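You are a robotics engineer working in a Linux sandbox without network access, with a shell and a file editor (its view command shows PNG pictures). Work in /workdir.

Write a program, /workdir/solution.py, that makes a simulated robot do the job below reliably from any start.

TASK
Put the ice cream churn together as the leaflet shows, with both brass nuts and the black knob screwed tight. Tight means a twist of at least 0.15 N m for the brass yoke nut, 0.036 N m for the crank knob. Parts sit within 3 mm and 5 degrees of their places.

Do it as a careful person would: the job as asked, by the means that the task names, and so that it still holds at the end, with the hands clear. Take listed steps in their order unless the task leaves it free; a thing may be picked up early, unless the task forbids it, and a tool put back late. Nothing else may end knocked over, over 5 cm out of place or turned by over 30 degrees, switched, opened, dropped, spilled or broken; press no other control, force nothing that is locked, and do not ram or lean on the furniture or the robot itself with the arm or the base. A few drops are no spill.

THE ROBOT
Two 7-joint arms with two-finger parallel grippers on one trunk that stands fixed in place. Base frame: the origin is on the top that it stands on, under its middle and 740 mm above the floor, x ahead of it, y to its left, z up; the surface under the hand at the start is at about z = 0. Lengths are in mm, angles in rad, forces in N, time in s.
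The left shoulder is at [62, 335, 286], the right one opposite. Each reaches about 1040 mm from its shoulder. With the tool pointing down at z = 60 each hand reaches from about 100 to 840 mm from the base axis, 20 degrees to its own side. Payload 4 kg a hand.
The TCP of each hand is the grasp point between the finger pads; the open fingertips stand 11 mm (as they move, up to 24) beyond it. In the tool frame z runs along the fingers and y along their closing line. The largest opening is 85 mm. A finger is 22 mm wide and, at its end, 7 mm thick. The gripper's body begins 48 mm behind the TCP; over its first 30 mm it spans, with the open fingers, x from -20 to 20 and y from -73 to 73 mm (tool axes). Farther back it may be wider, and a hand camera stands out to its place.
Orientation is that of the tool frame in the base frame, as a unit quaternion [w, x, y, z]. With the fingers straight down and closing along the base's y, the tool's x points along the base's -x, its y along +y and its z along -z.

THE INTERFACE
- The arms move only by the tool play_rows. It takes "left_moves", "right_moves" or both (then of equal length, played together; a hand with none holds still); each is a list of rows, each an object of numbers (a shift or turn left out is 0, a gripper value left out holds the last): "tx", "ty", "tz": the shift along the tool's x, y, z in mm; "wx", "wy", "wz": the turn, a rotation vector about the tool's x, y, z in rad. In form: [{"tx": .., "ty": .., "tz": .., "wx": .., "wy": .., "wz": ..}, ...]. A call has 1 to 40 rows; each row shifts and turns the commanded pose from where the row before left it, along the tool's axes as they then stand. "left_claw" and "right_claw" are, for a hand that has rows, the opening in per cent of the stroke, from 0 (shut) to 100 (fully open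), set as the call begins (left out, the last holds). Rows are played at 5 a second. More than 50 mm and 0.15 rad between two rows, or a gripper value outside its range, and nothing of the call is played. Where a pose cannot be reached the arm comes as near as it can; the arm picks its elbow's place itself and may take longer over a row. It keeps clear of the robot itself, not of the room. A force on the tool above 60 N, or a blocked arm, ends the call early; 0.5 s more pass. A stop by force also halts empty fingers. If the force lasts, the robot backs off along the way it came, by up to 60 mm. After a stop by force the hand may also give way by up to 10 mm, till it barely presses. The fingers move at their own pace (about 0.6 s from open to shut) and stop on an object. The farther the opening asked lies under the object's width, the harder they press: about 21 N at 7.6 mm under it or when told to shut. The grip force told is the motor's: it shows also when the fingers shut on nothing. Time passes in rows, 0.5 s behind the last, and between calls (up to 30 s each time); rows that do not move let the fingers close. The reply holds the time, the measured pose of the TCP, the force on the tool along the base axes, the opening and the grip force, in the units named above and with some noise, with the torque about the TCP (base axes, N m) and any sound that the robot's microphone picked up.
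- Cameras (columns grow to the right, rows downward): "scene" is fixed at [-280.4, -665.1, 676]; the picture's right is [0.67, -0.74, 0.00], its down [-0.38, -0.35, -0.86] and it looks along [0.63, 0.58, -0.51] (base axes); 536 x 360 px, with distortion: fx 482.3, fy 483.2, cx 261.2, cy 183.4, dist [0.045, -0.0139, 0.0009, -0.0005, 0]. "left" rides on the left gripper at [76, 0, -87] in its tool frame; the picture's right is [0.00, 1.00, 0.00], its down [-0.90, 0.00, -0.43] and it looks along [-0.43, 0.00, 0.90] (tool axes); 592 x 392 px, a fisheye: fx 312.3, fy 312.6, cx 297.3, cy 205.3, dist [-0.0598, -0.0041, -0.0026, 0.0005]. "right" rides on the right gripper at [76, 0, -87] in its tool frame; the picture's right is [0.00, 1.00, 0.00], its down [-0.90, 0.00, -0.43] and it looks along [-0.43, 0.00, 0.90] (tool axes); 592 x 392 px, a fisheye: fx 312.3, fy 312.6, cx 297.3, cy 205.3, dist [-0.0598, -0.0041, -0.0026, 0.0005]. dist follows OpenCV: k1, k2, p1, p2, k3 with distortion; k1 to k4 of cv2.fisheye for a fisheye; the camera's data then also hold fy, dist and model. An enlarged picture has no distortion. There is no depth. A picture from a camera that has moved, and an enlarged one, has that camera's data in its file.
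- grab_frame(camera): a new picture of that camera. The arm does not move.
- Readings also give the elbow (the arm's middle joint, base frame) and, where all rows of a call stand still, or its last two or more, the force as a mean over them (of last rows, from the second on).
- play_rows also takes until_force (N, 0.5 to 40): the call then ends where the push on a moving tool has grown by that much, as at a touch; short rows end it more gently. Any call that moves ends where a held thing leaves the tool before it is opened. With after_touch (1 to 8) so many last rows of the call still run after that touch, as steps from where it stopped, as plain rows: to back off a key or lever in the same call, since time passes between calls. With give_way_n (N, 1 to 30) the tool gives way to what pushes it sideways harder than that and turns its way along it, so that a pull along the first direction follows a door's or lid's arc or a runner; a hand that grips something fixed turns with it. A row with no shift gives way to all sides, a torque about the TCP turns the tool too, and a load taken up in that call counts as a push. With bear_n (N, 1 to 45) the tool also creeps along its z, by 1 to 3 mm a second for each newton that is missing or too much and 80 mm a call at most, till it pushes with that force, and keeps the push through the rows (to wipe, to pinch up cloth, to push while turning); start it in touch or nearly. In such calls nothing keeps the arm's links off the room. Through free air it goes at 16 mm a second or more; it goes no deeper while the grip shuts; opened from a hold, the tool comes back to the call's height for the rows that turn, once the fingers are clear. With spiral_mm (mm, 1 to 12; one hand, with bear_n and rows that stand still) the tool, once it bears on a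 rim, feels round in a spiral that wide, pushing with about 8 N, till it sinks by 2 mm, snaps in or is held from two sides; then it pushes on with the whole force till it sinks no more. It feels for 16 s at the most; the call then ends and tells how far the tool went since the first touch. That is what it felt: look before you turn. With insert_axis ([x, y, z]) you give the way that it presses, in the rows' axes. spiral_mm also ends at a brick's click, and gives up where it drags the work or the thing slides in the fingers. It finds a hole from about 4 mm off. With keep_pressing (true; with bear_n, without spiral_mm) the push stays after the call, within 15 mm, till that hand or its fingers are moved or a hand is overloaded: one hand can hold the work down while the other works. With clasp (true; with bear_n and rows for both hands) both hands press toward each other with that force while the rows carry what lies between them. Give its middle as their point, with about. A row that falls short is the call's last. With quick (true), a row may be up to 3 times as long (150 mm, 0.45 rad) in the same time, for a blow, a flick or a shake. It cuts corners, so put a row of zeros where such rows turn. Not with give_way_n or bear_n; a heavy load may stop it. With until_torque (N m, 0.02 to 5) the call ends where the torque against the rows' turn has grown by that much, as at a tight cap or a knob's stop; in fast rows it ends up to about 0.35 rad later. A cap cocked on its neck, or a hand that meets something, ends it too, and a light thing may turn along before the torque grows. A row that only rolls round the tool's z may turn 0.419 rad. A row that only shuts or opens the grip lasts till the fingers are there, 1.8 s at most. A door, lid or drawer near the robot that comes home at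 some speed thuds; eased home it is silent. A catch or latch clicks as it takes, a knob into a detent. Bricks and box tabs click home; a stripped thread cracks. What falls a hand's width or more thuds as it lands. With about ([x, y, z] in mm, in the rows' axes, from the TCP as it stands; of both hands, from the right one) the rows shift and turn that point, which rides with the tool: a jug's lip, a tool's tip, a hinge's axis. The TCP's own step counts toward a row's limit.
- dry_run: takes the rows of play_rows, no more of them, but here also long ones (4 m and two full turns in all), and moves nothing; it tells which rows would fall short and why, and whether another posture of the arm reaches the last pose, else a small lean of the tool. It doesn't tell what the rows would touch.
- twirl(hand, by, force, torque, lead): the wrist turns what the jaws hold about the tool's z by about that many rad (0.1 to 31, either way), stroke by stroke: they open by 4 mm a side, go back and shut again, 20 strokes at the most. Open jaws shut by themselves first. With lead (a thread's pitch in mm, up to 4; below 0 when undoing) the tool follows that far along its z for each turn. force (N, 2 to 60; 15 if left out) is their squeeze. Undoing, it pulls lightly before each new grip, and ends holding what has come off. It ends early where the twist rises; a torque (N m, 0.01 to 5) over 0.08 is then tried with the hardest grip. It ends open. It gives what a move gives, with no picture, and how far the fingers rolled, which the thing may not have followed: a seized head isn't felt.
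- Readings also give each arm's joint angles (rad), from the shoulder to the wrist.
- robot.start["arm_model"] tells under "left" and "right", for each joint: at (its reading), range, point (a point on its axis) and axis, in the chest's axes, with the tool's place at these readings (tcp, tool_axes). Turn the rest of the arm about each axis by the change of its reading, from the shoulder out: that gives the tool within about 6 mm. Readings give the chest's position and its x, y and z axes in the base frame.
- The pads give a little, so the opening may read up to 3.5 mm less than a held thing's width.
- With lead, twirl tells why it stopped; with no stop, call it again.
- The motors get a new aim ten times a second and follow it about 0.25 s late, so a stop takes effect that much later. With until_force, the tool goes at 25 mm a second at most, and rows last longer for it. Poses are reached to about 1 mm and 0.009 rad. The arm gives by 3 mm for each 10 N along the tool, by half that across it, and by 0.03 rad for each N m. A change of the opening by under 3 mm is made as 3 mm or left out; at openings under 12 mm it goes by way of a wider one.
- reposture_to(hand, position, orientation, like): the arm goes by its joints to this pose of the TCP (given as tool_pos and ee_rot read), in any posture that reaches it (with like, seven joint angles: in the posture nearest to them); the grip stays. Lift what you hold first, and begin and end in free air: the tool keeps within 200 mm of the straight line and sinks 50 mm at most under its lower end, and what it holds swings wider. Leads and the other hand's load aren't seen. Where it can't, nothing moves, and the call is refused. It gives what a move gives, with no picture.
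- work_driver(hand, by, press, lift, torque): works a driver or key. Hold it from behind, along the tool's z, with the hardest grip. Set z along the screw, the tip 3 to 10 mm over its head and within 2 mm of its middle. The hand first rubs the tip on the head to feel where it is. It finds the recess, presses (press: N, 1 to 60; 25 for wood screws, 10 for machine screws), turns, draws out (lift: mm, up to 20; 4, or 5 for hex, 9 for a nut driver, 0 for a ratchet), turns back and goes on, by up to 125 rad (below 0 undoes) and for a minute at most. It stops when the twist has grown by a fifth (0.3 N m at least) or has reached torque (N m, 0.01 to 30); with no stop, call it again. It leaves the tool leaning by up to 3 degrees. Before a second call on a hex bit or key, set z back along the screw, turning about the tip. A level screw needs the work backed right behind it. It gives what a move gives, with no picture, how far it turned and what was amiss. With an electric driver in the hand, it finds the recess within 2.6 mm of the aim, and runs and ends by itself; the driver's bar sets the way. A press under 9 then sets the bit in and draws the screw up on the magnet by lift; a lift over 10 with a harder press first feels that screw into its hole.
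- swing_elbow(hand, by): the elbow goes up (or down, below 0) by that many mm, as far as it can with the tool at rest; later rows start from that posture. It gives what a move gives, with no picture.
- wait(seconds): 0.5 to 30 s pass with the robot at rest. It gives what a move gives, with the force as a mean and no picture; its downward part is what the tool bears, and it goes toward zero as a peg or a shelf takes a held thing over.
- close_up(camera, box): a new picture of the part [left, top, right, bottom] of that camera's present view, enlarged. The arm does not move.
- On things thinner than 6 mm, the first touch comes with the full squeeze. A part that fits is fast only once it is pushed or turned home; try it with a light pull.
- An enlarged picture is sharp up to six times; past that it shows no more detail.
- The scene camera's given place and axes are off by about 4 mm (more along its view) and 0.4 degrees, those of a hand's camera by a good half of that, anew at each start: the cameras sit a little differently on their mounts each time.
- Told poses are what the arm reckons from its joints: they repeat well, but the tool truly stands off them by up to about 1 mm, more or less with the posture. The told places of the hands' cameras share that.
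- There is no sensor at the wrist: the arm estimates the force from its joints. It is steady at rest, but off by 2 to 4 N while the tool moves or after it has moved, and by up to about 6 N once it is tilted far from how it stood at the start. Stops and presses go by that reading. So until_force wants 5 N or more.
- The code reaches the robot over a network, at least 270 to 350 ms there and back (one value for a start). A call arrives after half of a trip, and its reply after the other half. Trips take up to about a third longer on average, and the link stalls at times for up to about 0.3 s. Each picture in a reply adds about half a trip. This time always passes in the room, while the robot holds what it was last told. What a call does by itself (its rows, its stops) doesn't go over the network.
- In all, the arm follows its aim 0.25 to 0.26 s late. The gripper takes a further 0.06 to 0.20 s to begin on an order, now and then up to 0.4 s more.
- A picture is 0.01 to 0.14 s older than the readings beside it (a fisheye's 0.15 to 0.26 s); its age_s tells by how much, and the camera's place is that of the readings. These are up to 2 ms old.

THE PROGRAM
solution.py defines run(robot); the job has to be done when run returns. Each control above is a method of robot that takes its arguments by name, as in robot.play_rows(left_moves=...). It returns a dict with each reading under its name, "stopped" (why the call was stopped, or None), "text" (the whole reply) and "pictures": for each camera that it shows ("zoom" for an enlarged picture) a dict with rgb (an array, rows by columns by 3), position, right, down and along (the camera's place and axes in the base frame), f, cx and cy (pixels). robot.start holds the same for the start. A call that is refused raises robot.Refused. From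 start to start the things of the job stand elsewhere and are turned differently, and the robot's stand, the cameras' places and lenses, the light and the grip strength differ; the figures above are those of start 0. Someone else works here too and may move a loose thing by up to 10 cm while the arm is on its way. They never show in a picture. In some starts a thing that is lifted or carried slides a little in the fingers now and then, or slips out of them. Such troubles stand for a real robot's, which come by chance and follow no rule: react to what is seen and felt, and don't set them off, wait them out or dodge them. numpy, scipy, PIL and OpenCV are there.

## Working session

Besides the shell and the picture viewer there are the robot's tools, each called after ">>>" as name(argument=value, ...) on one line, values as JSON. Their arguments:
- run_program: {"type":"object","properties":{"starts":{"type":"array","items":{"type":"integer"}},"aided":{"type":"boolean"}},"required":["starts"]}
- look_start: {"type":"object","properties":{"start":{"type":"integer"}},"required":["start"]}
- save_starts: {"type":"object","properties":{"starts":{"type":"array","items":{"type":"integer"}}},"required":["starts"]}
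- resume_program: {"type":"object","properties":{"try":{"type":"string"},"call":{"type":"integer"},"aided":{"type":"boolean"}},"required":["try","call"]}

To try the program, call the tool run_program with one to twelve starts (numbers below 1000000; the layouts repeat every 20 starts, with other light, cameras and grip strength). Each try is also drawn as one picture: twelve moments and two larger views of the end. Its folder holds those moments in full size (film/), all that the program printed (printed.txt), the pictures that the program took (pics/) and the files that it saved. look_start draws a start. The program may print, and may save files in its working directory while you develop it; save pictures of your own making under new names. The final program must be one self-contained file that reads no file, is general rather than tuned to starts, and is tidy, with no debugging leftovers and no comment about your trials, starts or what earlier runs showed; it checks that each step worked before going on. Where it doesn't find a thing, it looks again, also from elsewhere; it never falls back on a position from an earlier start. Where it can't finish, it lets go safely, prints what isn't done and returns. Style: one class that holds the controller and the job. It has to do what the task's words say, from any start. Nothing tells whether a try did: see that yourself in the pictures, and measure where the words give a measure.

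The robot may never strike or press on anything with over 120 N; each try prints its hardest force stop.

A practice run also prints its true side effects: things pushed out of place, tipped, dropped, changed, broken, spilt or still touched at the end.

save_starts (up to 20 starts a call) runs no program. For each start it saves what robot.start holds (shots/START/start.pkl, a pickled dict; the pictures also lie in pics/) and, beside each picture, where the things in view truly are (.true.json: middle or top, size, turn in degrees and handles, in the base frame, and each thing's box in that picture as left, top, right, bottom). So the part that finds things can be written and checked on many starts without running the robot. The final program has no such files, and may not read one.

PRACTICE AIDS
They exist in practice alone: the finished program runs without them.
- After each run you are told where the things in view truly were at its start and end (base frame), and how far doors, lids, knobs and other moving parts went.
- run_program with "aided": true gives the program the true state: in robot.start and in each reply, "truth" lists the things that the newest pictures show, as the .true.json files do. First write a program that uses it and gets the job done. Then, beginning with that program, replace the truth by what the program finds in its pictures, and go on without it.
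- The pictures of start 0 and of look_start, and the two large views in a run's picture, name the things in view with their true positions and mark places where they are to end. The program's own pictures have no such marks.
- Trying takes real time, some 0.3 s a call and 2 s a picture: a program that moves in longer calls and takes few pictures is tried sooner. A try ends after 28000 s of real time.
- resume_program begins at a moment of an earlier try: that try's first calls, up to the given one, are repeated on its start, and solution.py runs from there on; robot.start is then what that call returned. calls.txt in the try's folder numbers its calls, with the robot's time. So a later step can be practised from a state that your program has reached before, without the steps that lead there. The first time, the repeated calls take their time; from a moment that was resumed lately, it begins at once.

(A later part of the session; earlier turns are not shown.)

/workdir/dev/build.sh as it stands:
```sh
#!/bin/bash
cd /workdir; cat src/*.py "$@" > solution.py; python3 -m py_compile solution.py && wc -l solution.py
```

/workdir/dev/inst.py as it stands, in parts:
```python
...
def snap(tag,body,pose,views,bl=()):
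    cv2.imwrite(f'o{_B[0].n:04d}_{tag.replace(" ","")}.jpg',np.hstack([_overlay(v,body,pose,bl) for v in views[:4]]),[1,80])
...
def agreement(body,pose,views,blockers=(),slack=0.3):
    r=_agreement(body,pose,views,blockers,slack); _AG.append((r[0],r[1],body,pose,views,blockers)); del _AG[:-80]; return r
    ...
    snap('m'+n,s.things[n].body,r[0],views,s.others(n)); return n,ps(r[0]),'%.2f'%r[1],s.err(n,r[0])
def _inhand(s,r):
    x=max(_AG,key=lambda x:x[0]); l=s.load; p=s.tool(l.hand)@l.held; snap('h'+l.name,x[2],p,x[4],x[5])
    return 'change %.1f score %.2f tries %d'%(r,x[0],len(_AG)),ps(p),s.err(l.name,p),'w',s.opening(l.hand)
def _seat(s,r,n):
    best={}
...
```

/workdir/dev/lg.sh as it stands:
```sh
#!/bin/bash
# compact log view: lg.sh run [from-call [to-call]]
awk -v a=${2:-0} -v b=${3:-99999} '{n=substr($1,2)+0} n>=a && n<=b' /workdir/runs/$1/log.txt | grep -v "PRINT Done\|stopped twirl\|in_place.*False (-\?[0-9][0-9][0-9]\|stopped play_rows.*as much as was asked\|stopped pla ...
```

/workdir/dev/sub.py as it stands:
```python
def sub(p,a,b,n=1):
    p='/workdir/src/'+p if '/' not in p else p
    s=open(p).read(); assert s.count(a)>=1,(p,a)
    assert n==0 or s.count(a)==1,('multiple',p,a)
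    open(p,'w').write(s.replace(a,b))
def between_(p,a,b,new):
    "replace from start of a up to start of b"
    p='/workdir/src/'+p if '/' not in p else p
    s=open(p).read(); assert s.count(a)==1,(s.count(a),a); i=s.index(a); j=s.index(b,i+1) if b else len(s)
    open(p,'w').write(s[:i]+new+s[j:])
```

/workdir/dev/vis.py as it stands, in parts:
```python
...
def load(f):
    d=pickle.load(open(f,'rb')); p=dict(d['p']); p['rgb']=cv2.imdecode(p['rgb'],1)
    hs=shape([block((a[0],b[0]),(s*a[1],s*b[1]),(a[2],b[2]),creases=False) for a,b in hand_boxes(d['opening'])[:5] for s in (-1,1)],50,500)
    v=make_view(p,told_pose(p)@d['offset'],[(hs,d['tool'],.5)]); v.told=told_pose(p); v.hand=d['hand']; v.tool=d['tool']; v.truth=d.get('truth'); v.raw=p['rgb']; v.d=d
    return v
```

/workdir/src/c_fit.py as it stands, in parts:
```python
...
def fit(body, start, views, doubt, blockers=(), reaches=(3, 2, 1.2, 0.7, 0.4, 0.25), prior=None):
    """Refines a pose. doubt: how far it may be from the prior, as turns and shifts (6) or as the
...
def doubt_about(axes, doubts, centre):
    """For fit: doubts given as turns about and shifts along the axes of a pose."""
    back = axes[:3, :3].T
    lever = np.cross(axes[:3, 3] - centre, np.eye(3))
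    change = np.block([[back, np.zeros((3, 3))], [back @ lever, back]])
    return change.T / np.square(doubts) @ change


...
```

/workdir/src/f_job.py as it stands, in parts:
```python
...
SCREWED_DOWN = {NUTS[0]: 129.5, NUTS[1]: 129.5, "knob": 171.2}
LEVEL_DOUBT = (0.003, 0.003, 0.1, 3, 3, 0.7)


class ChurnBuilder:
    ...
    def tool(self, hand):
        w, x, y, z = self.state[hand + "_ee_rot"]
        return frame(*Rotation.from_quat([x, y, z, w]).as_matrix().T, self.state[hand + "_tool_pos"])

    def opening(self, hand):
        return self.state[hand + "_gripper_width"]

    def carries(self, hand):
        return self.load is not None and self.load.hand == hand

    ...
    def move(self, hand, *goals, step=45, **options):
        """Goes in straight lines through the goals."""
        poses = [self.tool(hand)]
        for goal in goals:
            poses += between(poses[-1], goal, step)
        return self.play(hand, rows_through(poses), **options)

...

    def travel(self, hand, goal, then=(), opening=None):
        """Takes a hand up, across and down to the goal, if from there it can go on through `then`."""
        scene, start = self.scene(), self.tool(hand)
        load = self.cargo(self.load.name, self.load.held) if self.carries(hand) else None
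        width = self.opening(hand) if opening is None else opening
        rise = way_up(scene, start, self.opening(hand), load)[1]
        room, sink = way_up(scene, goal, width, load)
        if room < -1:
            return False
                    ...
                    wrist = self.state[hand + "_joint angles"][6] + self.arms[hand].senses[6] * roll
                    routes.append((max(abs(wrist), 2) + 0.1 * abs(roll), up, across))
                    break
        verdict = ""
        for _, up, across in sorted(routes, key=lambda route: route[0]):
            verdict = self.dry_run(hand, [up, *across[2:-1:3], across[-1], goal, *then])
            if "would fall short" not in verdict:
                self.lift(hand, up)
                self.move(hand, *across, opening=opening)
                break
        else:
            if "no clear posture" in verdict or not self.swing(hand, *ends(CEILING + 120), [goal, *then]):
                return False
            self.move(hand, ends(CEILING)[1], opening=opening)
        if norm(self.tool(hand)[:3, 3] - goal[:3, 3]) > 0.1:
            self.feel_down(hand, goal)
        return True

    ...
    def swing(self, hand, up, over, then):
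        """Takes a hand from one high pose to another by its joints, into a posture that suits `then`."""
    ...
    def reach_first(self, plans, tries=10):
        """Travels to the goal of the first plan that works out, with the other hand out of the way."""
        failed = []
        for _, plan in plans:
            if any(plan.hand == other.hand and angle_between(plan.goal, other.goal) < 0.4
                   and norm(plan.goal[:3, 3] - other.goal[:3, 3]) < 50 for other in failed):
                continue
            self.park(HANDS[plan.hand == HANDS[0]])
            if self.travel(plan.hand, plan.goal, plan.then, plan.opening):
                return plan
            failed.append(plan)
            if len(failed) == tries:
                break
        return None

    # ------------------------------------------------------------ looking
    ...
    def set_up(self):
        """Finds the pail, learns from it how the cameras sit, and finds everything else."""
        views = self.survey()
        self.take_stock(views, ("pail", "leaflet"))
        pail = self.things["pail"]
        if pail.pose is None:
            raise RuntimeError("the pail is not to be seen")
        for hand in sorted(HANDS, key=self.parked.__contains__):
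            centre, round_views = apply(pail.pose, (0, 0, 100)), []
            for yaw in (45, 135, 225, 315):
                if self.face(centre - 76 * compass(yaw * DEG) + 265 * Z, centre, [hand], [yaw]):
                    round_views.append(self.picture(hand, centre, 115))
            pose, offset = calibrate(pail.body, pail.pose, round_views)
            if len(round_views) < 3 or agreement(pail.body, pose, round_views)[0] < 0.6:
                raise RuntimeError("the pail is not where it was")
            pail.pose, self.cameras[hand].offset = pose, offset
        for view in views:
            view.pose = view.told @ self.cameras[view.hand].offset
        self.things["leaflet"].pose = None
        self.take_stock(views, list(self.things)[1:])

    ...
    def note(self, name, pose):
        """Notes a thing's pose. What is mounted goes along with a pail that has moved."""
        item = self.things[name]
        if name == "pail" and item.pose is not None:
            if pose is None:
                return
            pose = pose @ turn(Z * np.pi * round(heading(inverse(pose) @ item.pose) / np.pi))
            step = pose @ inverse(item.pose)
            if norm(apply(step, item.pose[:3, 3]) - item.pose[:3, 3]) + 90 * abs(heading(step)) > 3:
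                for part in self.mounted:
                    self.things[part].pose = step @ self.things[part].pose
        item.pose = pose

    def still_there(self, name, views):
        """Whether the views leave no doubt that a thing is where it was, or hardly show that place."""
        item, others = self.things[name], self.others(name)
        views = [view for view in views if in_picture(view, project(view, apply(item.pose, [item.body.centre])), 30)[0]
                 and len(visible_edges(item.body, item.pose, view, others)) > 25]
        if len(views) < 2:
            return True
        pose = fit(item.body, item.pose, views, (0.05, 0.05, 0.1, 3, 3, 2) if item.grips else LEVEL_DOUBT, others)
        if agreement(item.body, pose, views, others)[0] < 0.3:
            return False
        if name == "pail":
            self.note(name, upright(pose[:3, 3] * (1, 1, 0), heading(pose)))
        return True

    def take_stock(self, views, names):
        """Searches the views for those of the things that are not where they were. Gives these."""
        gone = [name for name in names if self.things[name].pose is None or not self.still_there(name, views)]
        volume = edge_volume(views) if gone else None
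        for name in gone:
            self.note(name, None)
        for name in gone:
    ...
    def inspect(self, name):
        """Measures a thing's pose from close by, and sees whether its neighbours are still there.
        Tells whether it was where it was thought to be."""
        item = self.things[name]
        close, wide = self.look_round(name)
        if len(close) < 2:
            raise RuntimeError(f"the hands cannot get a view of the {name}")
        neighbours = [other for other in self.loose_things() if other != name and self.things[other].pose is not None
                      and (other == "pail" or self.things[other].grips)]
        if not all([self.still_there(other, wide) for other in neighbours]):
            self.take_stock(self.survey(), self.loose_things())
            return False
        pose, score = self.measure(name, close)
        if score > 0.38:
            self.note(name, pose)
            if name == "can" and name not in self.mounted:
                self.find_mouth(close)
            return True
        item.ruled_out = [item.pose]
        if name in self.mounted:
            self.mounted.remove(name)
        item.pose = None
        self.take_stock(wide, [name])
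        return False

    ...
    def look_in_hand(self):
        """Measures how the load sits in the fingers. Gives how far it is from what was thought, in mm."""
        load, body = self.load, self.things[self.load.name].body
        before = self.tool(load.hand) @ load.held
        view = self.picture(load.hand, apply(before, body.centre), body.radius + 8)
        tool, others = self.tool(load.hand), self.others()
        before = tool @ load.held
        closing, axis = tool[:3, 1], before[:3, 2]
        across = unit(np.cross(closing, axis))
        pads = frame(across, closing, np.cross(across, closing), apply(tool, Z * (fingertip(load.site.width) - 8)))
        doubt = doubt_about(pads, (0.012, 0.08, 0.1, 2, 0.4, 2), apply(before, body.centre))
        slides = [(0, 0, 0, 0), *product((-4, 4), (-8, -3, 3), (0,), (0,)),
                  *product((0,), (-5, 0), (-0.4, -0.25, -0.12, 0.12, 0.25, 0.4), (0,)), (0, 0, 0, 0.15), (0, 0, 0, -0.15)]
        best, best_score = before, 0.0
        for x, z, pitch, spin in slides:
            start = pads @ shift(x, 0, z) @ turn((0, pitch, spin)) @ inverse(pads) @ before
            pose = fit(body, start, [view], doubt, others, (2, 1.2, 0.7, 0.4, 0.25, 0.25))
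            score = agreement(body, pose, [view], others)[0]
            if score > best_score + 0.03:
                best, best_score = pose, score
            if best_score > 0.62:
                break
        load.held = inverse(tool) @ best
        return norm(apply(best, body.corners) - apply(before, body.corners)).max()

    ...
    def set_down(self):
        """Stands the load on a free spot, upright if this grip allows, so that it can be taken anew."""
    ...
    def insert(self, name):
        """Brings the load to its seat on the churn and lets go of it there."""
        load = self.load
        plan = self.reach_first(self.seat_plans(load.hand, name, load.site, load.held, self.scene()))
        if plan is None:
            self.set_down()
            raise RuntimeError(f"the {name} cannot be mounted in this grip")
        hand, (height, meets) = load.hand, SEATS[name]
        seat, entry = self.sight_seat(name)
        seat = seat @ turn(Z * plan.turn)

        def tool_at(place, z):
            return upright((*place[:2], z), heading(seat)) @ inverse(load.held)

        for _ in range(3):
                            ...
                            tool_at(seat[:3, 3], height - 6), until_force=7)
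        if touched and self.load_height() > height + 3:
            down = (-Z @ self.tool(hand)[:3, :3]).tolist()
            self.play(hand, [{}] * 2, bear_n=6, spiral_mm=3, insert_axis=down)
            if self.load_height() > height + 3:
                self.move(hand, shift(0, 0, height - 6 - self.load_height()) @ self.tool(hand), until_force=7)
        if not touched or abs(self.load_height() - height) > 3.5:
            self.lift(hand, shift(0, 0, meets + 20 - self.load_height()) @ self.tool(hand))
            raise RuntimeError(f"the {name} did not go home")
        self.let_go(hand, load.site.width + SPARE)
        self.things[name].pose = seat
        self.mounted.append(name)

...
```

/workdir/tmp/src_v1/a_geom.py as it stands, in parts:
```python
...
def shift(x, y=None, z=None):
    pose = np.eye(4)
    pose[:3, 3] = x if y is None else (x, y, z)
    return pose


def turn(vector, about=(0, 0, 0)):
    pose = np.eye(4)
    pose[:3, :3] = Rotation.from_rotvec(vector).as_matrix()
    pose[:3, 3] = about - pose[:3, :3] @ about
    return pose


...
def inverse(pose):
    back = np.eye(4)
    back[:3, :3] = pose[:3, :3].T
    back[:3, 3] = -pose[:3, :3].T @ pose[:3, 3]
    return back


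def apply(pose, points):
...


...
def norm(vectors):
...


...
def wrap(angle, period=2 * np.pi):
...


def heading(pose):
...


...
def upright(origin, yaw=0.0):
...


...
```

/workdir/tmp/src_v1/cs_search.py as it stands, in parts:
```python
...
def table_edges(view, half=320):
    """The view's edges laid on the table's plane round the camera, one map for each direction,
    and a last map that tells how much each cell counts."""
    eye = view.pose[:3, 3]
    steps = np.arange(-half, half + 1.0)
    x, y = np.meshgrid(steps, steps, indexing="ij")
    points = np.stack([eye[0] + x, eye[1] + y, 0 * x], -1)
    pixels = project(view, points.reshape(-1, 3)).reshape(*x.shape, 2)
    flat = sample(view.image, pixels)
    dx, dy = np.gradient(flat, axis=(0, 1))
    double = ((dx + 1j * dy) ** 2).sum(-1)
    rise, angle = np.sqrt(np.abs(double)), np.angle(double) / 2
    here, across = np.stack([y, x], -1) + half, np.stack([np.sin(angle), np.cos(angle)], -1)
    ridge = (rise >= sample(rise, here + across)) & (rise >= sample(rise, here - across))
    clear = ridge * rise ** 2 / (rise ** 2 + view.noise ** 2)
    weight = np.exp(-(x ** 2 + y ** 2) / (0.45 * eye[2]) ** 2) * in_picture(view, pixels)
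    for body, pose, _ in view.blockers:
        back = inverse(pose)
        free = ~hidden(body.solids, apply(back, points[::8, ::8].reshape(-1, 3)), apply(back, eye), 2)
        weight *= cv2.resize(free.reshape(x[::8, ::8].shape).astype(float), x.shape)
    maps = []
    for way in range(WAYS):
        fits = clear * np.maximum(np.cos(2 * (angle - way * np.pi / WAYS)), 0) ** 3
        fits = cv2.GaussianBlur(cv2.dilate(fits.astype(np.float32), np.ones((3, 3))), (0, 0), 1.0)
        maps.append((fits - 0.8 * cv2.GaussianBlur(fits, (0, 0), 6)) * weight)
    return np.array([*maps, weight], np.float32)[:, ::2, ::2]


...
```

```bash
cd /workdir; python3 - <<'E'
exec(open('/workdir/dev/sub.py').read())
sub('cs_search.py','np.float32)[:, ::2, ::2]','np.float32)[:, ::2, ::2].copy()')
E
python3 tmp/mem.py | tail -4; dev/lg.sh 026_start7 100 | grep -v "search\|locate\|\] *pick [a-z]\|\] *insert\|dry " | cut -c1-150
```

```text
leaflet 2.3 318 MB peak; 286 now
basket 1.6 318 MB peak; 286 now
first board 1.4 318 MB peak; 286 now
yoke 4.9 318 MB peak; 287 now
[110 172s]  take_stock -> gone ['leaflet', 'basket', 'first board', 'second board', 'yoke', 'can', 'dasher', 'cover', 'crank', 'knob', 'first nut', 's
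[110 172s] STEP 2 mount ('can',)
[131 207s]  measure -> can (410.1,375.6,9.0 l0.1 h2) 0.83 err[1.1 0.6 0. ] t0 y-153.0
[131 207s]  contrast 0.383
[131 207s]  contrast 0.427
[131 207s]  contrast 0.414
[131 207s] in_place -> can False (55.9,321.9,11.4 l0.1 h0)
[134 217s]  reach left (410.1,375.5,147.3 l179.9 h-86) pitch 0 direct True open 74 w 58
[139 224s] pick -> True w 58.0 ag 0.81
[143 234s]  reach left (365.3,52.1,265.1 l179.9 h-87)
[150 243s]  sight_seat -> (366.5,51.1,12.0 l0.1 h2) [366.5  51.1  12. ] [('0.84', '(366.5,51.1,-2.0 l0.1 h2)')]
[152 245s]  look_in_hand -> change 1.9 score 0.86 tries 1 (365.7,52.6,161.2 l0.6 h4) err[ 1.   0.1 -1.8] t0 y-154.0 w 58.0
[155 256s]  let_go can (366.2,51.5,12.9 l0.0 h2) F [2.2, -1.1, 2.1]
[177 284s]  measure -> can (366.4,51.7,11.4 l0.0 h4) 0.67 err[ 0.4 -0.3 -2.6] t0 y-156.0
[177 284s] in_place -> can True (-0.1,0.3,11.4 l0.0 h2)
[177 284s] STEP 3 mount ('dasher',)
[195 316s]  measure -> dasher (380.8,251.6,9.0 l0.0 h54) 0.56 err[ 0.8 -0.4 -0.5] t0 y144.0
[195 316s] in_place -> dasher False (21.0,199.6,9.0 l0.0 h52)
[198 324s]  reach left (380.8,251.6,188.8 l180.0 h-85) pitch 0 direct True open 25 w 8.9
[203 331s] pick -> True w 8.8 ag 0.59
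[207 340s]  reach left (366.4,51.7,308.8 l180.0 h-90)
[214 349s]  sight_seat -> (366.1,51.4,18.0 l0.0 h3) [366.1  51.4  18. ] [('0.85', '(366.1,51.2,12.2 l0.1 h3)')]
[216 350s]  look_in_hand -> change 1.0 score 0.58 tries 21 (367.9,51.9,163.9 l0.1 h48) err[ 0.9 -1.  -0.6] t0 y138.0 w 8.8
[219 363s]  let_go dasher (366.6,50.9,17.7 l0.1 h48) F [3.5, -2.1, 0.8]
[241 390s]  measure -> dasher (366.7,51.3,16.0 l0.0 h50) 0.46 err[ 0.7 -0.7 -2.5] t0 y138.0
[241 390s] in_place -> dasher True (0.1,0.2,16.0 l0.0 h48)
[241 390s] STEP 4 mount ('cover',)
[261 423s]  measure -> cover (235.1,357.4,5.2 l12.6 h-176) 0.78 err[ 0.5  0.6 -0.1] t13 y-23.0
[264 443s]  reach left (245.4,356.6,78.4 l162.6 h175) pitch 30 direct True open 40 w 24
[269 450s] pick -> True w 22.5 ag 0.77
[274 455s]   REFUSED reposture_to it found no way there; nothing moved
[274 455s]  swing -> False
[277 459s]  stopped play_rows stopped in row 4 (left hand): the held thing left the tool; 
[277 459s]  SOUND ['heard: thud']
[278 460s]  !! insert the cover slipped out of the fingers
[278 460s] PRINT Setback: the cover slipped out of the fingers.
[278 460s]  survey
[344 558s]  take_stock -> gone ['cover']
[344 558s]  reach NO PLAN
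[344 558s]  reach NO PLAN
[357 590s]  reach NO PLAN
[364 598s]  measure -> cover (130.9,258.8,0.0 l0.0 h1) 0.67 err[-0.1 -0.2  0. ] t0 y106.0
[370 626s]  reach right (139.9,248.0,72.7 l165.0 h-50) pitch -15 direct True open 40 w 24
[375 634s] pick -> True w 22.0 ag 0.79
[379 642s]  reach right (369.3,47.7,241.9 l165.0 h-49)
[386 651s]  sight_seat -> (365.1,52.4,116.0 l0.0 h2) [365.5  52.8 181.8] [('0.74', '(365.1,52.3,12.8 l0.1 h2)'), ('0.58', '(365.9,51.8,16.8 l0.4 h45)'
[388 652s]  look_in_hand -> change 1.8 score 0.85 tries 1 (366.6,53.8,202.6 l0.5 h1) err[-0.5  0.7 -1.4] t0 y108.0 w 22.0
[391 661s]  let_go cover (365.2,53.3,114.8 l0.2 h2) F [0.8, 0.6, 0.0]
[412 689s]  measure -> cover (365.8,52.4,114.5 l0.0 h2) 0.82 err[-0.2  0.4 -1.5] t0 y109.0
[412 689s] in_place -> cover True (0.0,0.6,114.5 l0.0 h-0)
[412 689s] STEP 5 mount ('yoke',)
[430 721s]  measure -> yoke (399.3,-271.5,5.7 l3.2 h160) 0.70 err[-0.8  0.1  0.2] t3 y160.0
[430 721s] in_place -> yoke False (22.6,-324.3,5.7 l3.2 h158)
[433 734s]  reach right (403.0,-272.8,75.7 l176.8 h-20) pitch 0 direct True open 66 w 49.5
[438 742s] pick -> True w 49.2 ag 0.70
[442 751s]  reach right (365.8,51.9,219.1 l180.0 h2)
[449 759s]  sight_seat -> (365.7,52.3,122.5 l0.0 h2) [365.3  52.8 181.7] [('0.79', '(365.7,52.2,-1.5 l0.0 h2)'), ('0.41', '(365.5,52.1,16.7 l0.3 h51)'
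[451 761s]  look_in_hand -> change 7.3 score 0.75 tries 3 (371.2,51.7,178.7 l0.4 h-178) err[-0.9  0.7 -1.8] t0 y-178.0 w 49.2
[454 764s]  look_in_hand -> change 1.5 score 0.77 tries 1 (366.3,53.3,181.2 l0.1 h-178) err[-0.6  1.3 -1.3] t1 y-178.0 w 49.2
[457 772s]  let_go yoke (366.0,52.4,122.9 l0.4 h-178) F [1.3, 2.3, -3.2]
[478 800s]  measure -> yoke (365.9,52.0,122.5 l0.0 h-178) 0.74 err[-0.1  0.  -2. ] t0 y-178.0
[478 800s] in_place -> yoke True (0.1,-0.1,122.5 l0.0 h-180)
[478 800s] STEP 6 tighten ('first nut',)
[496 827s]  measure -> first nut (375.9,-181.6,9.0 l0.0 h0) 0.67 err[-0.1  0.4 -0.5] t0 y-131.0
[496 827s] in_place -> first nut False (2.3,-233.9,9.0 l0.0 h-2)
[499 840s]  reach right (375.9,-181.6,69.3 l180.0 h-98) pitch 0 direct True open 43 w 27.2
[504 848s] pick -> True w 26.8 ag 0.62
[508 858s]  reach right (453.9,55.0,189.3 l180.0 h174)
[515 868s]  sight_seat -> (453.9,55.0,136.0 l0.0 h2) [453.9  55.  136. ] [('0.66', '(453.9,55.0,-1.6 l0.0 h0)')]
[517 869s]  look_in_hand -> change 0.7 score 0.72 tries 1 (453.7,56.2,164.3 l0.3 h-88) err[-0.3  0.2 -1.2] t1 y140.0 w 26.8
[520 876s]  let_go first nut (453.9,54.3,134.8 l0.1 h-88) F [1.7, 1.7, -0.1]
[540 907s]  measure -> first nut (453.7,55.1,135.1 l0.0 h-89) 0.60 err[-0.3  0.1 -1.4] t0 y132.0
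[540 907s] in_place -> first nut True (88.4,-0.1,135.1 l0.0 h-91)
[540 907s] tighten_nut first nut
[540 907s]  spin_down first nut 52
[543 922s]   reach right (453.7,55.1,181.5 l180.0 h-150)
[591 1108s]  reach right (453.7,55.1,158.9 l180.0 h-163)
[592 1120s]  twirl fingers rolled: 0.035 | strokes: 2 | stopped: the twist at the wrist rose to the torque asked for
[594 1134s]  twirl fingers rolled: 0.035 | strokes: 2 | stopped: the twist at the wrist rose to the torque asked for
[616 1169s]  measure -> first nut (453.7,55.3,129.2 l0.0 h-90) 0.65 err[-0.3  0.3 -0.3] t0 y108.0
[616 1169s] in_place -> first nut True (88.3,0.2,129.2 l0.0 h-92)
[616 1169s] STEP 7 tighten ('second nut',)
[637 1206s]  measure -> second nut (268.8,236.5,9.0 l0.0 h0) 0.64 err[ 0.8  0.5 -0.5] t0 y159.0
[637 1206s] in_place -> second nut False (-90.3,187.6,9.0 l0.0 h-2)
[640 1219s]  reach left (280.3,229.6,69.5 l165.0 h-31) pitch -15 direct True open 43 w 27.2
[645 1226s] pick -> True w 26.5 ag 0.71
[649 1236s]  reach left (281.7,49.1,190.7 l165.0 h1)
[656 1244s]  sight_seat -> (277.9,48.2,136.0 l0.0 h2) [277.9  48.2 136. ] [('0.62', '(277.9,48.2,-1.9 l0.0 h-0)')]
[658 1246s]  look_in_hand -> change 1.8 score 0.78 tries 1 (277.2,49.7,162.9 l2.0 h32) err[-0.1 -0.3 -1.6] t2 y-166.0 w 26.0
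[661 1252s]  let_go second nut (277.6,47.9,134.8 l0.4 h32) F [3.4, -1.3, 2.4]
[682 1285s]  measure -> second nut (278.6,48.0,134.3 l0.0 h33) 0.64 err[ 0.6 -0.  -2.2] t0 y-166.0
[682 1285s] in_place -> second nut True (-88.1,0.1,134.3 l0.0 h31)
[682 1285s] tighten_nut second nut
[682 1285s]  spin_down second nut 52
[687 1308s]    reposture_to 
[688 1308s]   swing -> True
[690 1314s]   reach left (278.6,48.0,180.7 l180.0 h-120)
[738 1496s]  reach left (278.6,48.0,158.5 l180.0 h-163)
[739 1509s]  twirl fingers rolled: 0.279 | strokes: 2 | stopped: the twist at the wrist rose to the torque asked for
[741 1523s]  twirl fingers rolled: 0.017 | strokes: 2 | stopped: the twist at the wrist rose to the torque asked for
[763 1552s]  measure -> second nut (278.3,48.0,128.5 l0.0 h34) 0.69 err[ 0.3  0.  -1. ] t0 y160.0
[763 1552s] in_place -> second nut True (-88.0,0.0,128.5 l0.0 h32)
[763 1552s] STEP 8 tighten ('first nut',)
[782 1579s]  measure -> first nut (454.2,54.2,129.9 l0.0 h-92) 0.55 err[ 0.2 -0.8  0.4] t0 y108.0
[782 1579s] in_place -> first nut True (88.2,0.0,129.9 l0.0 h-94)
[782 1579s] tighten_nut first nut
[785 1589s]  reach left (454.2,54.2,157.9 l180.0 h-163)
[786 1602s]  twirl fingers rolled: 0.035 | strokes: 2 | stopped: the twist at the wrist rose to the torque asked for
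[788 1616s]  twirl fingers rolled: 0.035 | strokes: 2 | stopped: the twist at the wrist rose to the torque asked for
[810 1645s]  measure -> first nut (454.4,55.0,128.2 l0.0 h-92) 0.65 err[ 0.4 -0.  -1.3] t0 y106.0
[810 1645s] in_place -> first nut True (88.5,0.1,128.2 l0.0 h-94)
[810 1645s] STEP 9 mount ('crank',)
[831 1684s]  measure -> crank (490.4,-155.3,9.0 l0.0 h168) 0.60 err[-0.4  0.3  0. ] t0 y168.0
[834 1703s]  reach right (490.4,-155.4,69.4 l180.0 h168) pitch 0 direct True open 40 w 23.6
[839 1710s] pick -> True w 24.0 ag 0.57
[843 1717s]  reach right (365.3,52.8,228.4 l180.0 h141)
[850 1726s]  sight_seat -> (365.8,52.2,159.0 l0.0 h47) [365.8  52.2 159. ] [('0.66', '(366.5,51.1,16.5 l0.5 h47)')]
[852 1728s]  look_in_hand -> change 1.6 score 0.55 tries 21 (365.2,52.2,202.1 l0.3 h142) err[-0.3  0.2 -0.9] t1 y142.0 w 24.0
[855 1736s]  let_go crank (365.9,52.8,157.8 l0.2 h137) F [0.6, 1.3, 0.0]
[876 1767s]  measure -> crank (366.1,52.3,159.0 l4.1 h137) 0.65 err[-0.7  0.2 -2. ] t4 y137.0
[876 1767s] in_place -> crank True (0.5,0.4,159.0 l4.1 h135)
[876 1767s] STEP 10 tighten ('knob',)
[894 1802s]  measure -> knob (312.4,-90.6,9.0 l0.0 h-5) 0.74 err[-0.6  0.4 -0.5] t0 y-7.0
[894 1802s] in_place -> knob False (-58.8,-140.8,9.0 l0.0 h-7)
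[897 1814s]  reach right (312.4,-90.6,77.7 l180.0 h-87) pitch 0 direct True open 42 w 25.6
[902 1821s] pick -> True w 25.5 ag 0.74
[906 1829s]  reach right (365.8,52.2,236.7 l180.0 h-80)
[913 1838s]  sight_seat -> (365.9,52.7,175.3 l0.0 h45) [365.9  52.7 175.3] [('0.53', '(366.2,51.6,17.1 l0.4 h45)')]
[915 1839s]  look_in_hand -> change 13.0 score 0.51 tries 21 (364.0,62.8,204.2 l29.5 h1) err[-0.   3.7 -1.2] t11 y0.0 w 24.5
[918 1844s]  look_in_hand -> change 6.4 score 0.58 tries 21 (366.3,48.6,195.7 l12.5 h2) err[ 0.6  1.7 -6.1] t32 y-4.0 w 24.5
[921 1848s]  look_in_hand -> change 0.8 score 0.58 tries 21 (365.9,53.0,199.5 l0.3 h-1) err[-0.1  2.9 -5. ] t21 y-5.0 w 24.5
[925 1866s]  spiral the right tool went since the first touch: [3.0, 5.6, -8.5] | stopped in row 2 (right hand): it sank and bears again, or is held f
[927 1869s]  !! insert the knob did not go home
[927 1869s]     best agreement 0.58
[927 1869s] PRINT Setback: the knob did not go home.
[931 1874s]  reach right (366.0,54.9,240.8 l162.6 h-81)
[938 1882s]  sight_seat -> (365.9,51.0,175.3 l0.0 h44) [365.9  51.  175.3] [('0.47', '(366.0,50.5,17.3 l0.2 h44)')]
[940 1884s]  look_in_hand -> change 0.6 score 0.57 tries 21 (366.3,52.3,202.4 l0.3 h-1) err[ 0.3  3.4 -5.1] t22 y-4.0 w 24.5
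[944 1896s]  spiral the right tool went since the first touch: [-2.3, -4.3, -11.9] | stopped in row 2 (right hand): it sank and bears again, or is hel
[946 1899s]  !! insert the knob did not go home
[946 1899s]     best agreement 0.57
[946 1899s] PRINT Setback: the knob did not go home.
[946 1899s] set_down
[950 1912s]  reach right (380.2,-238.1,71.8 l162.6 h-80)
[952 1913s]  look_in_hand -> change 1.0 score 0.57 tries 21 (379.8,-240.3,33.4 l0.2 h-1) err[-0.2  3.7 -6.1] t21 y-3.0 w 24.5
[955 1920s]  let_go knob (380.0,-240.0,4.7 l0.2 h0) F [-1.0, 1.5, -0.7]
[956 1921s]  TRUTH moved crank knob [380.0, -244.0, 26.0] -> [377.0, -251.0, 24.0] tilt 0
[976 1955s]  measure -> knob (380.1,-243.6,9.0 l0.0 h-0) 0.18 err[ 3.1  7.4 -0.5] t0 y0.0
[976 1955s]  take_stock -> gone ['knob']
[994 1989s]  measure -> knob (376.5,-250.4,9.0 l0.0 h0) 0.71 err[-0.5  0.6 -0.5] t0 y0.0
[994 1989s] in_place -> knob False (-0.7,-302.9,9.0 l0.0 h-2)
[997 2001s]  reach right (376.6,-250.4,77.7 l180.0 h-88) pitch 0 direct True open 42 w 25.6
[1002 2008s] pick -> True w 25.5 ag 0.76
[1006 2017s]  reach right (365.9,51.0,236.7 l180.0 h-89)
[1013 2027s]  sight_seat -> (365.6,52.3,175.3 l0.0 h44) [365.6  52.3 175.3] [('0.51', '(365.6,51.5,17.3 l0.3 h44)')]
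[1015 2028s]  look_in_hand -> change 1.3 score 0.66 tries 1 (364.7,52.4,202.1 l1.8 h1) err[-0.1  1.  -1.4] t3 y-13.0 w 25.5
[1018 2034s]  let_go knob (366.5,52.2,173.9 l0.2 h-1) F [-0.5, 1.5, -0.2]
[1038 2068s]  measure -> knob (365.4,51.9,173.9 l0.1 h-1) 0.81 err[-0.6 -0.1 -1.6] t1 y-15.0
[1038 2068s] in_place -> knob True (-0.3,0.0,173.9 l0.1 h-3)
[1038 2068s] tighten_knob
[1041 2077s]  reach right (391.3,-44.6,207.4 l115.0 h-75)
[1045 2086s]  reach left (365.4,51.9,209.0 l180.0 h30)
[1046 2149s]  TRUTH moved ice cream crank [344.0, 71.0, 180.0] -> [383.0, 30.0, 180.0] tilt 4
[1046 2149s]  twirl fingers rolled: 14.486 | strokes: 6
[1047 2222s]  twirl fingers rolled: 15.708 | strokes: 6
[1048 2305s]  twirl fingers rolled: 14.748 | strokes: 7 | stopped: the twist at the wrist rose to the torque asked for
[1049 2317s]  twirl fingers rolled: 0.035 | strokes: 2 | stopped: the twist at the wrist rose to the torque asked for
[1075 2360s]  measure -> knob (366.2,52.5,169.9 l0.0 h-0) 0.81 err[-0.8  0.5 -1.6] t0 y-79.0
[1075 2360s] in_place -> knob True (0.5,0.5,169.9 l0.0 h-2)
[1075 2360s] STEP 11 set_crank ()
[1075 2360s] set_crank
[1093 2388s]   measure -> crank (366.3,52.8,156.6 l0.0 h-52) 0.66 err[ 0.   0.2 -2.3] t0 y-52.0
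[1096 2397s]  reach right (366.2,52.5,206.9 l180.0 h-90)
[1098 2400s]  TRUTH moved ice cream crank [383.0, 31.0, 180.0] -> [367.0, 26.0, 180.0] tilt 0
[1118 2433s]   measure -> crank (365.6,53.2,157.9 l0.1 h-88) 0.69 err[-0.2  0.9 -1.1] t0 y-88.0
[1118 2433s] STEP 12 clear_hands ()
[1118 2433s] clear_hands
[1121 2443s] PRINT The churn is put together.
```

```bash
cd /workdir; W=250 dev/lg.sh 026_start7 262 278; W=230 dev/lg.sh 026_start7 344 370; ls runs/026_start7/*.jpg | grep -i knob; python3 - <<'E'
import cv2,numpy as np,glob
fs=sorted(glob.glob('/workdir/runs/026_start7/o*hknob.jpg'))
cv2.imwrite('/workdir/tmp/v.png',np.vstack([np.hstack([cv2.imread(f) for f in fs[i:i+3]]) for i in (0,3)]))
E
```

```text
[264 443s]  reach left (245.4,356.6,78.4 l162.6 h175) pitch 30 direct True open 40 w 24
[269 450s] pick -> True w 22.5 ag 0.77
[269 450s] insert cover
[270 450s]  dry left (row 7: joint 6, 7 at its end; short by 13.0 mm and 0.0 rad; another posture of the arm reaches the last pose)
[271 450s]  dry left (row 5: joint 6, 7 at its end; short by 15.0 mm and 0.279 rad; another posture of the arm reaches the last pose)
[274 455s]   REFUSED reposture_to it found no way there; nothing moved
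[274 455s]  swing -> False
[275 455s]  dry left (row 4: joint 6, 7 at its end; short by 63.0 mm and 0.105 rad; another posture of the arm reaches the last pose)
[277 459s]  stopped play_rows stopped in row 4 (left hand): the held thing left the tool; 
[277 459s]  SOUND ['heard: thud']
[278 460s]  !! insert the cover slipped out of the fingers
[278 460s] PRINT Setback: the cover slipped out of the fingers.
[278 460s] locate cover
[278 460s]  survey
[344 558s]   search cover (132.5,259.0,-1.1 l0.9 h0) 1.04 err[ 1.4  0.1 -1.1] t0 y106.0
[344 558s]  take_stock -> gone ['cover']
[344 558s]  reach NO PLAN
[344 558s]  reach NO PLAN
[357 590s]  reach NO PLAN
[364 598s]  measure -> cover (130.9,258.8,0.0 l0.0 h1) 0.67 err[-0.1 -0.2  0. ] t0 y106.0
[364 598s] pick cover
[370 626s]  reach right (139.9,248.0,72.7 l165.0 h-50) pitch -15 direct True open 40 w 24
runs/026_start7/o0894_mknob.jpg
runs/026_start7/o0913_sknob0.jpg
runs/026_start7/o0915_hknob.jpg
runs/026_start7/o0918_hknob.jpg
runs/026_start7/o0921_hknob.jpg
runs/026_start7/o0938_sknob0.jpg
runs/026_start7/o0940_hknob.jpg
runs/026_start7/o0952_hknob.jpg
runs/026_start7/o0976_mknob.jpg
runs/026_start7/o0994_mknob.jpg
runs/026_start7/o1013_sknob0.jpg
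runs/026_start7/o1015_hknob.jpg
runs/026_start7/o1038_mknob.jpg
runs/026_start7/o1075_mknob.jpg
```

View /workdir/tmp/v.png

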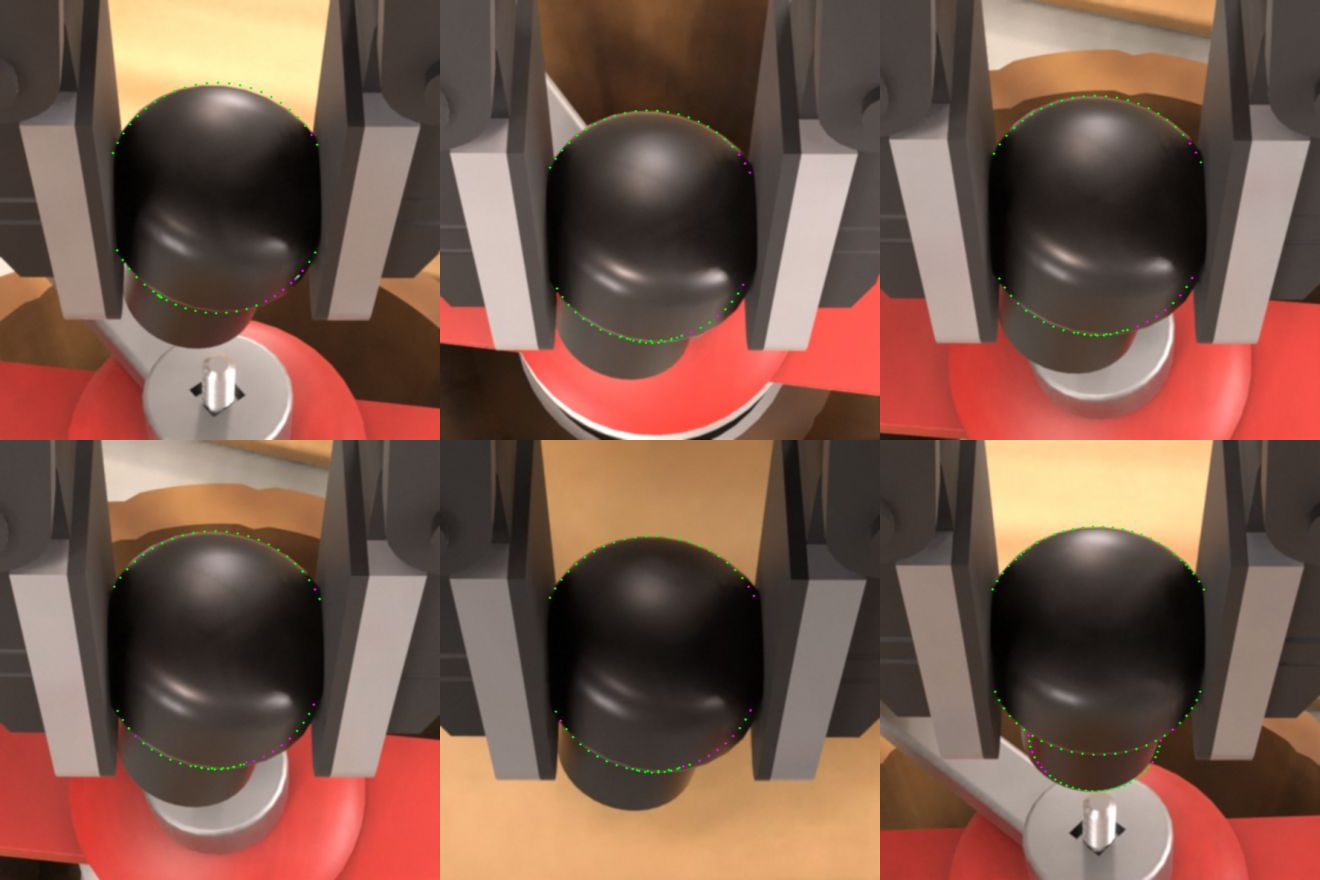

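```bash
cd /workdir; python3 - <<'E'
exec(open('/workdir/dev/sub.py').read())
f='f_job.py'
between_(f,'        doubt = doubt_about(pads','        load.held = inverse(tool) @ best','''        middle = apply(before, body.centre)
        best = fit(body, before, [view], doubt_about(pads, (0.015, 0.04, 0.1, 2, 0.4, 2), middle), others, FINE)
        best_score = agreement(body, best, [view], others)[0] + 0.04
        doubt = doubt_about(pads, (0.08, 0.08, 0.1, 2, 0.6, 2), middle)
        slides = [(cant, pitch, 0, 0, 0) for cant, pitch in product((0, -0.2, 0.2), (0, -0.15, 0.15, -0.3, 0.3))]
        slides += [(0, 0, 0, x, z) for x, z in product((0, -4, 4), (-8, -4, 3))] + [(0, 0, spin, 0, 0) for spin in (-0.2, 0.2)]
        for *angles, x, z in slides:
            start = pads @ shift(x, 0, z) @ turn(angles) @ inverse(pads) @ before
            pose = fit(body, start, [view], doubt, others, FINE)
            score = agreement(body, pose, [view], others)[0]
            if score > best_score:
                best, best_score = pose, score
''')
sub(f,'LEVEL_DOUBT = (0.003, 0.003, 0.1, 3, 3, 0.7)\n','LEVEL_DOUBT = (0.003, 0.003, 0.1, 3, 3, 0.7)\nFINE = (2, 1.2, 0.7, 0.4, 0.25, 0.25)\n')
between_(f,'        if name == "pail" and item.pose is not None:','        item.pose = pose\n\n    def still','''        if name == "pail":
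            if pose is None:
                return
            old = pose if item.pose is None else item.pose
            pose = upright(pose[:3, 3] * (1, 1, 0), heading(old) + wrap(heading(pose) - heading(old), np.pi))
            step = pose @ inverse(old)
            if norm(pose[:3, 3] - old[:3, 3]) + 90 * abs(heading(step)) > 3:
                for part in self.mounted:
                    self.things[part].pose = step @ self.things[part].pose
''')
sub(f,'self.note(name, upright(pose[:3, 3] * (1, 1, 0), heading(pose)))','self.note(name, pose)')
sub(f,'''            pail.pose, self.cameras[hand].offset = pose, offset
''','''            self.cameras[hand].offset = offset
            self.note("pail", pose)
''')
sub(f,'def travel(self, hand, goal, then=(), opening=None):','def travel(self, hand, goal, then=(), opening=None, may_swing=True):')
sub(f,'self.move(hand, *across, opening=opening)','self.move(hand, *across, opening=opening, step=45 if load is None else 23)')
sub(f,'if "no clear posture" in verdict or not self.swing(','if not may_swing or "no clear posture" in verdict or not self.swing(')
sub(f,'''            if self.travel(plan.hand, plan.goal, plan.then, plan.opening):
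                return plan
            failed.append(plan)
            if len(failed) == tries:
                break
        return None
''','''            if self.travel(plan.hand, plan.goal, plan.then, plan.opening, not self.carries(plan.hand)):
                return plan
            failed.append(plan)
            if len(failed) == tries:
                break
        for plan in failed:
            if self.carries(plan.hand) and self.travel(plan.hand, plan.goal, plan.then, plan.opening):
                return plan
        return None
''')
sub(f,'''            raise RuntimeError(f"the {name} did not go home")''','''            self.set_down()
            raise RuntimeError(f"the {name} did not go home")''')
i='/workdir/dev/inst.py'
sub(i,"def _inhand(s,r):\n    x=max(_AG,key=lambda x:x[0]); l=s.load; p=s.tool(l.hand)@l.held; snap('h'+l.name,x[2],p,x[4],x[5])\n    return 'change %.1f score %.2f tries %d'%(r,x[0],len(_AG))",
"def _inhand(s,r):\n    x=max(_AG,key=lambda x:x[0]); l=s.load; p=s.tool(l.hand)@l.held; snap('h'+l.name,x[2],p,x[4],x[5])\n    v=x[4][0]; pickle.dump(dict(view=Record(**{**v.__dict__,'image':v.image.astype(np.float16),'blockers':[]}),tool=s.tool(l.hand),opening=s.opening(l.hand),name=l.name,site=l.site,first=_AG[0][3],best=p,truth=s.truth,poses={n:t.pose for n,t in s.things.items()}),open(f'h{s.n:04d}.pkl','wb'))\n    return 'change %.1f score %.2f first %.2f'%(r,x[0],_AG[0][0])")
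E
dev/build.sh dev/inst.py
```

```text
1887 solution.py
```

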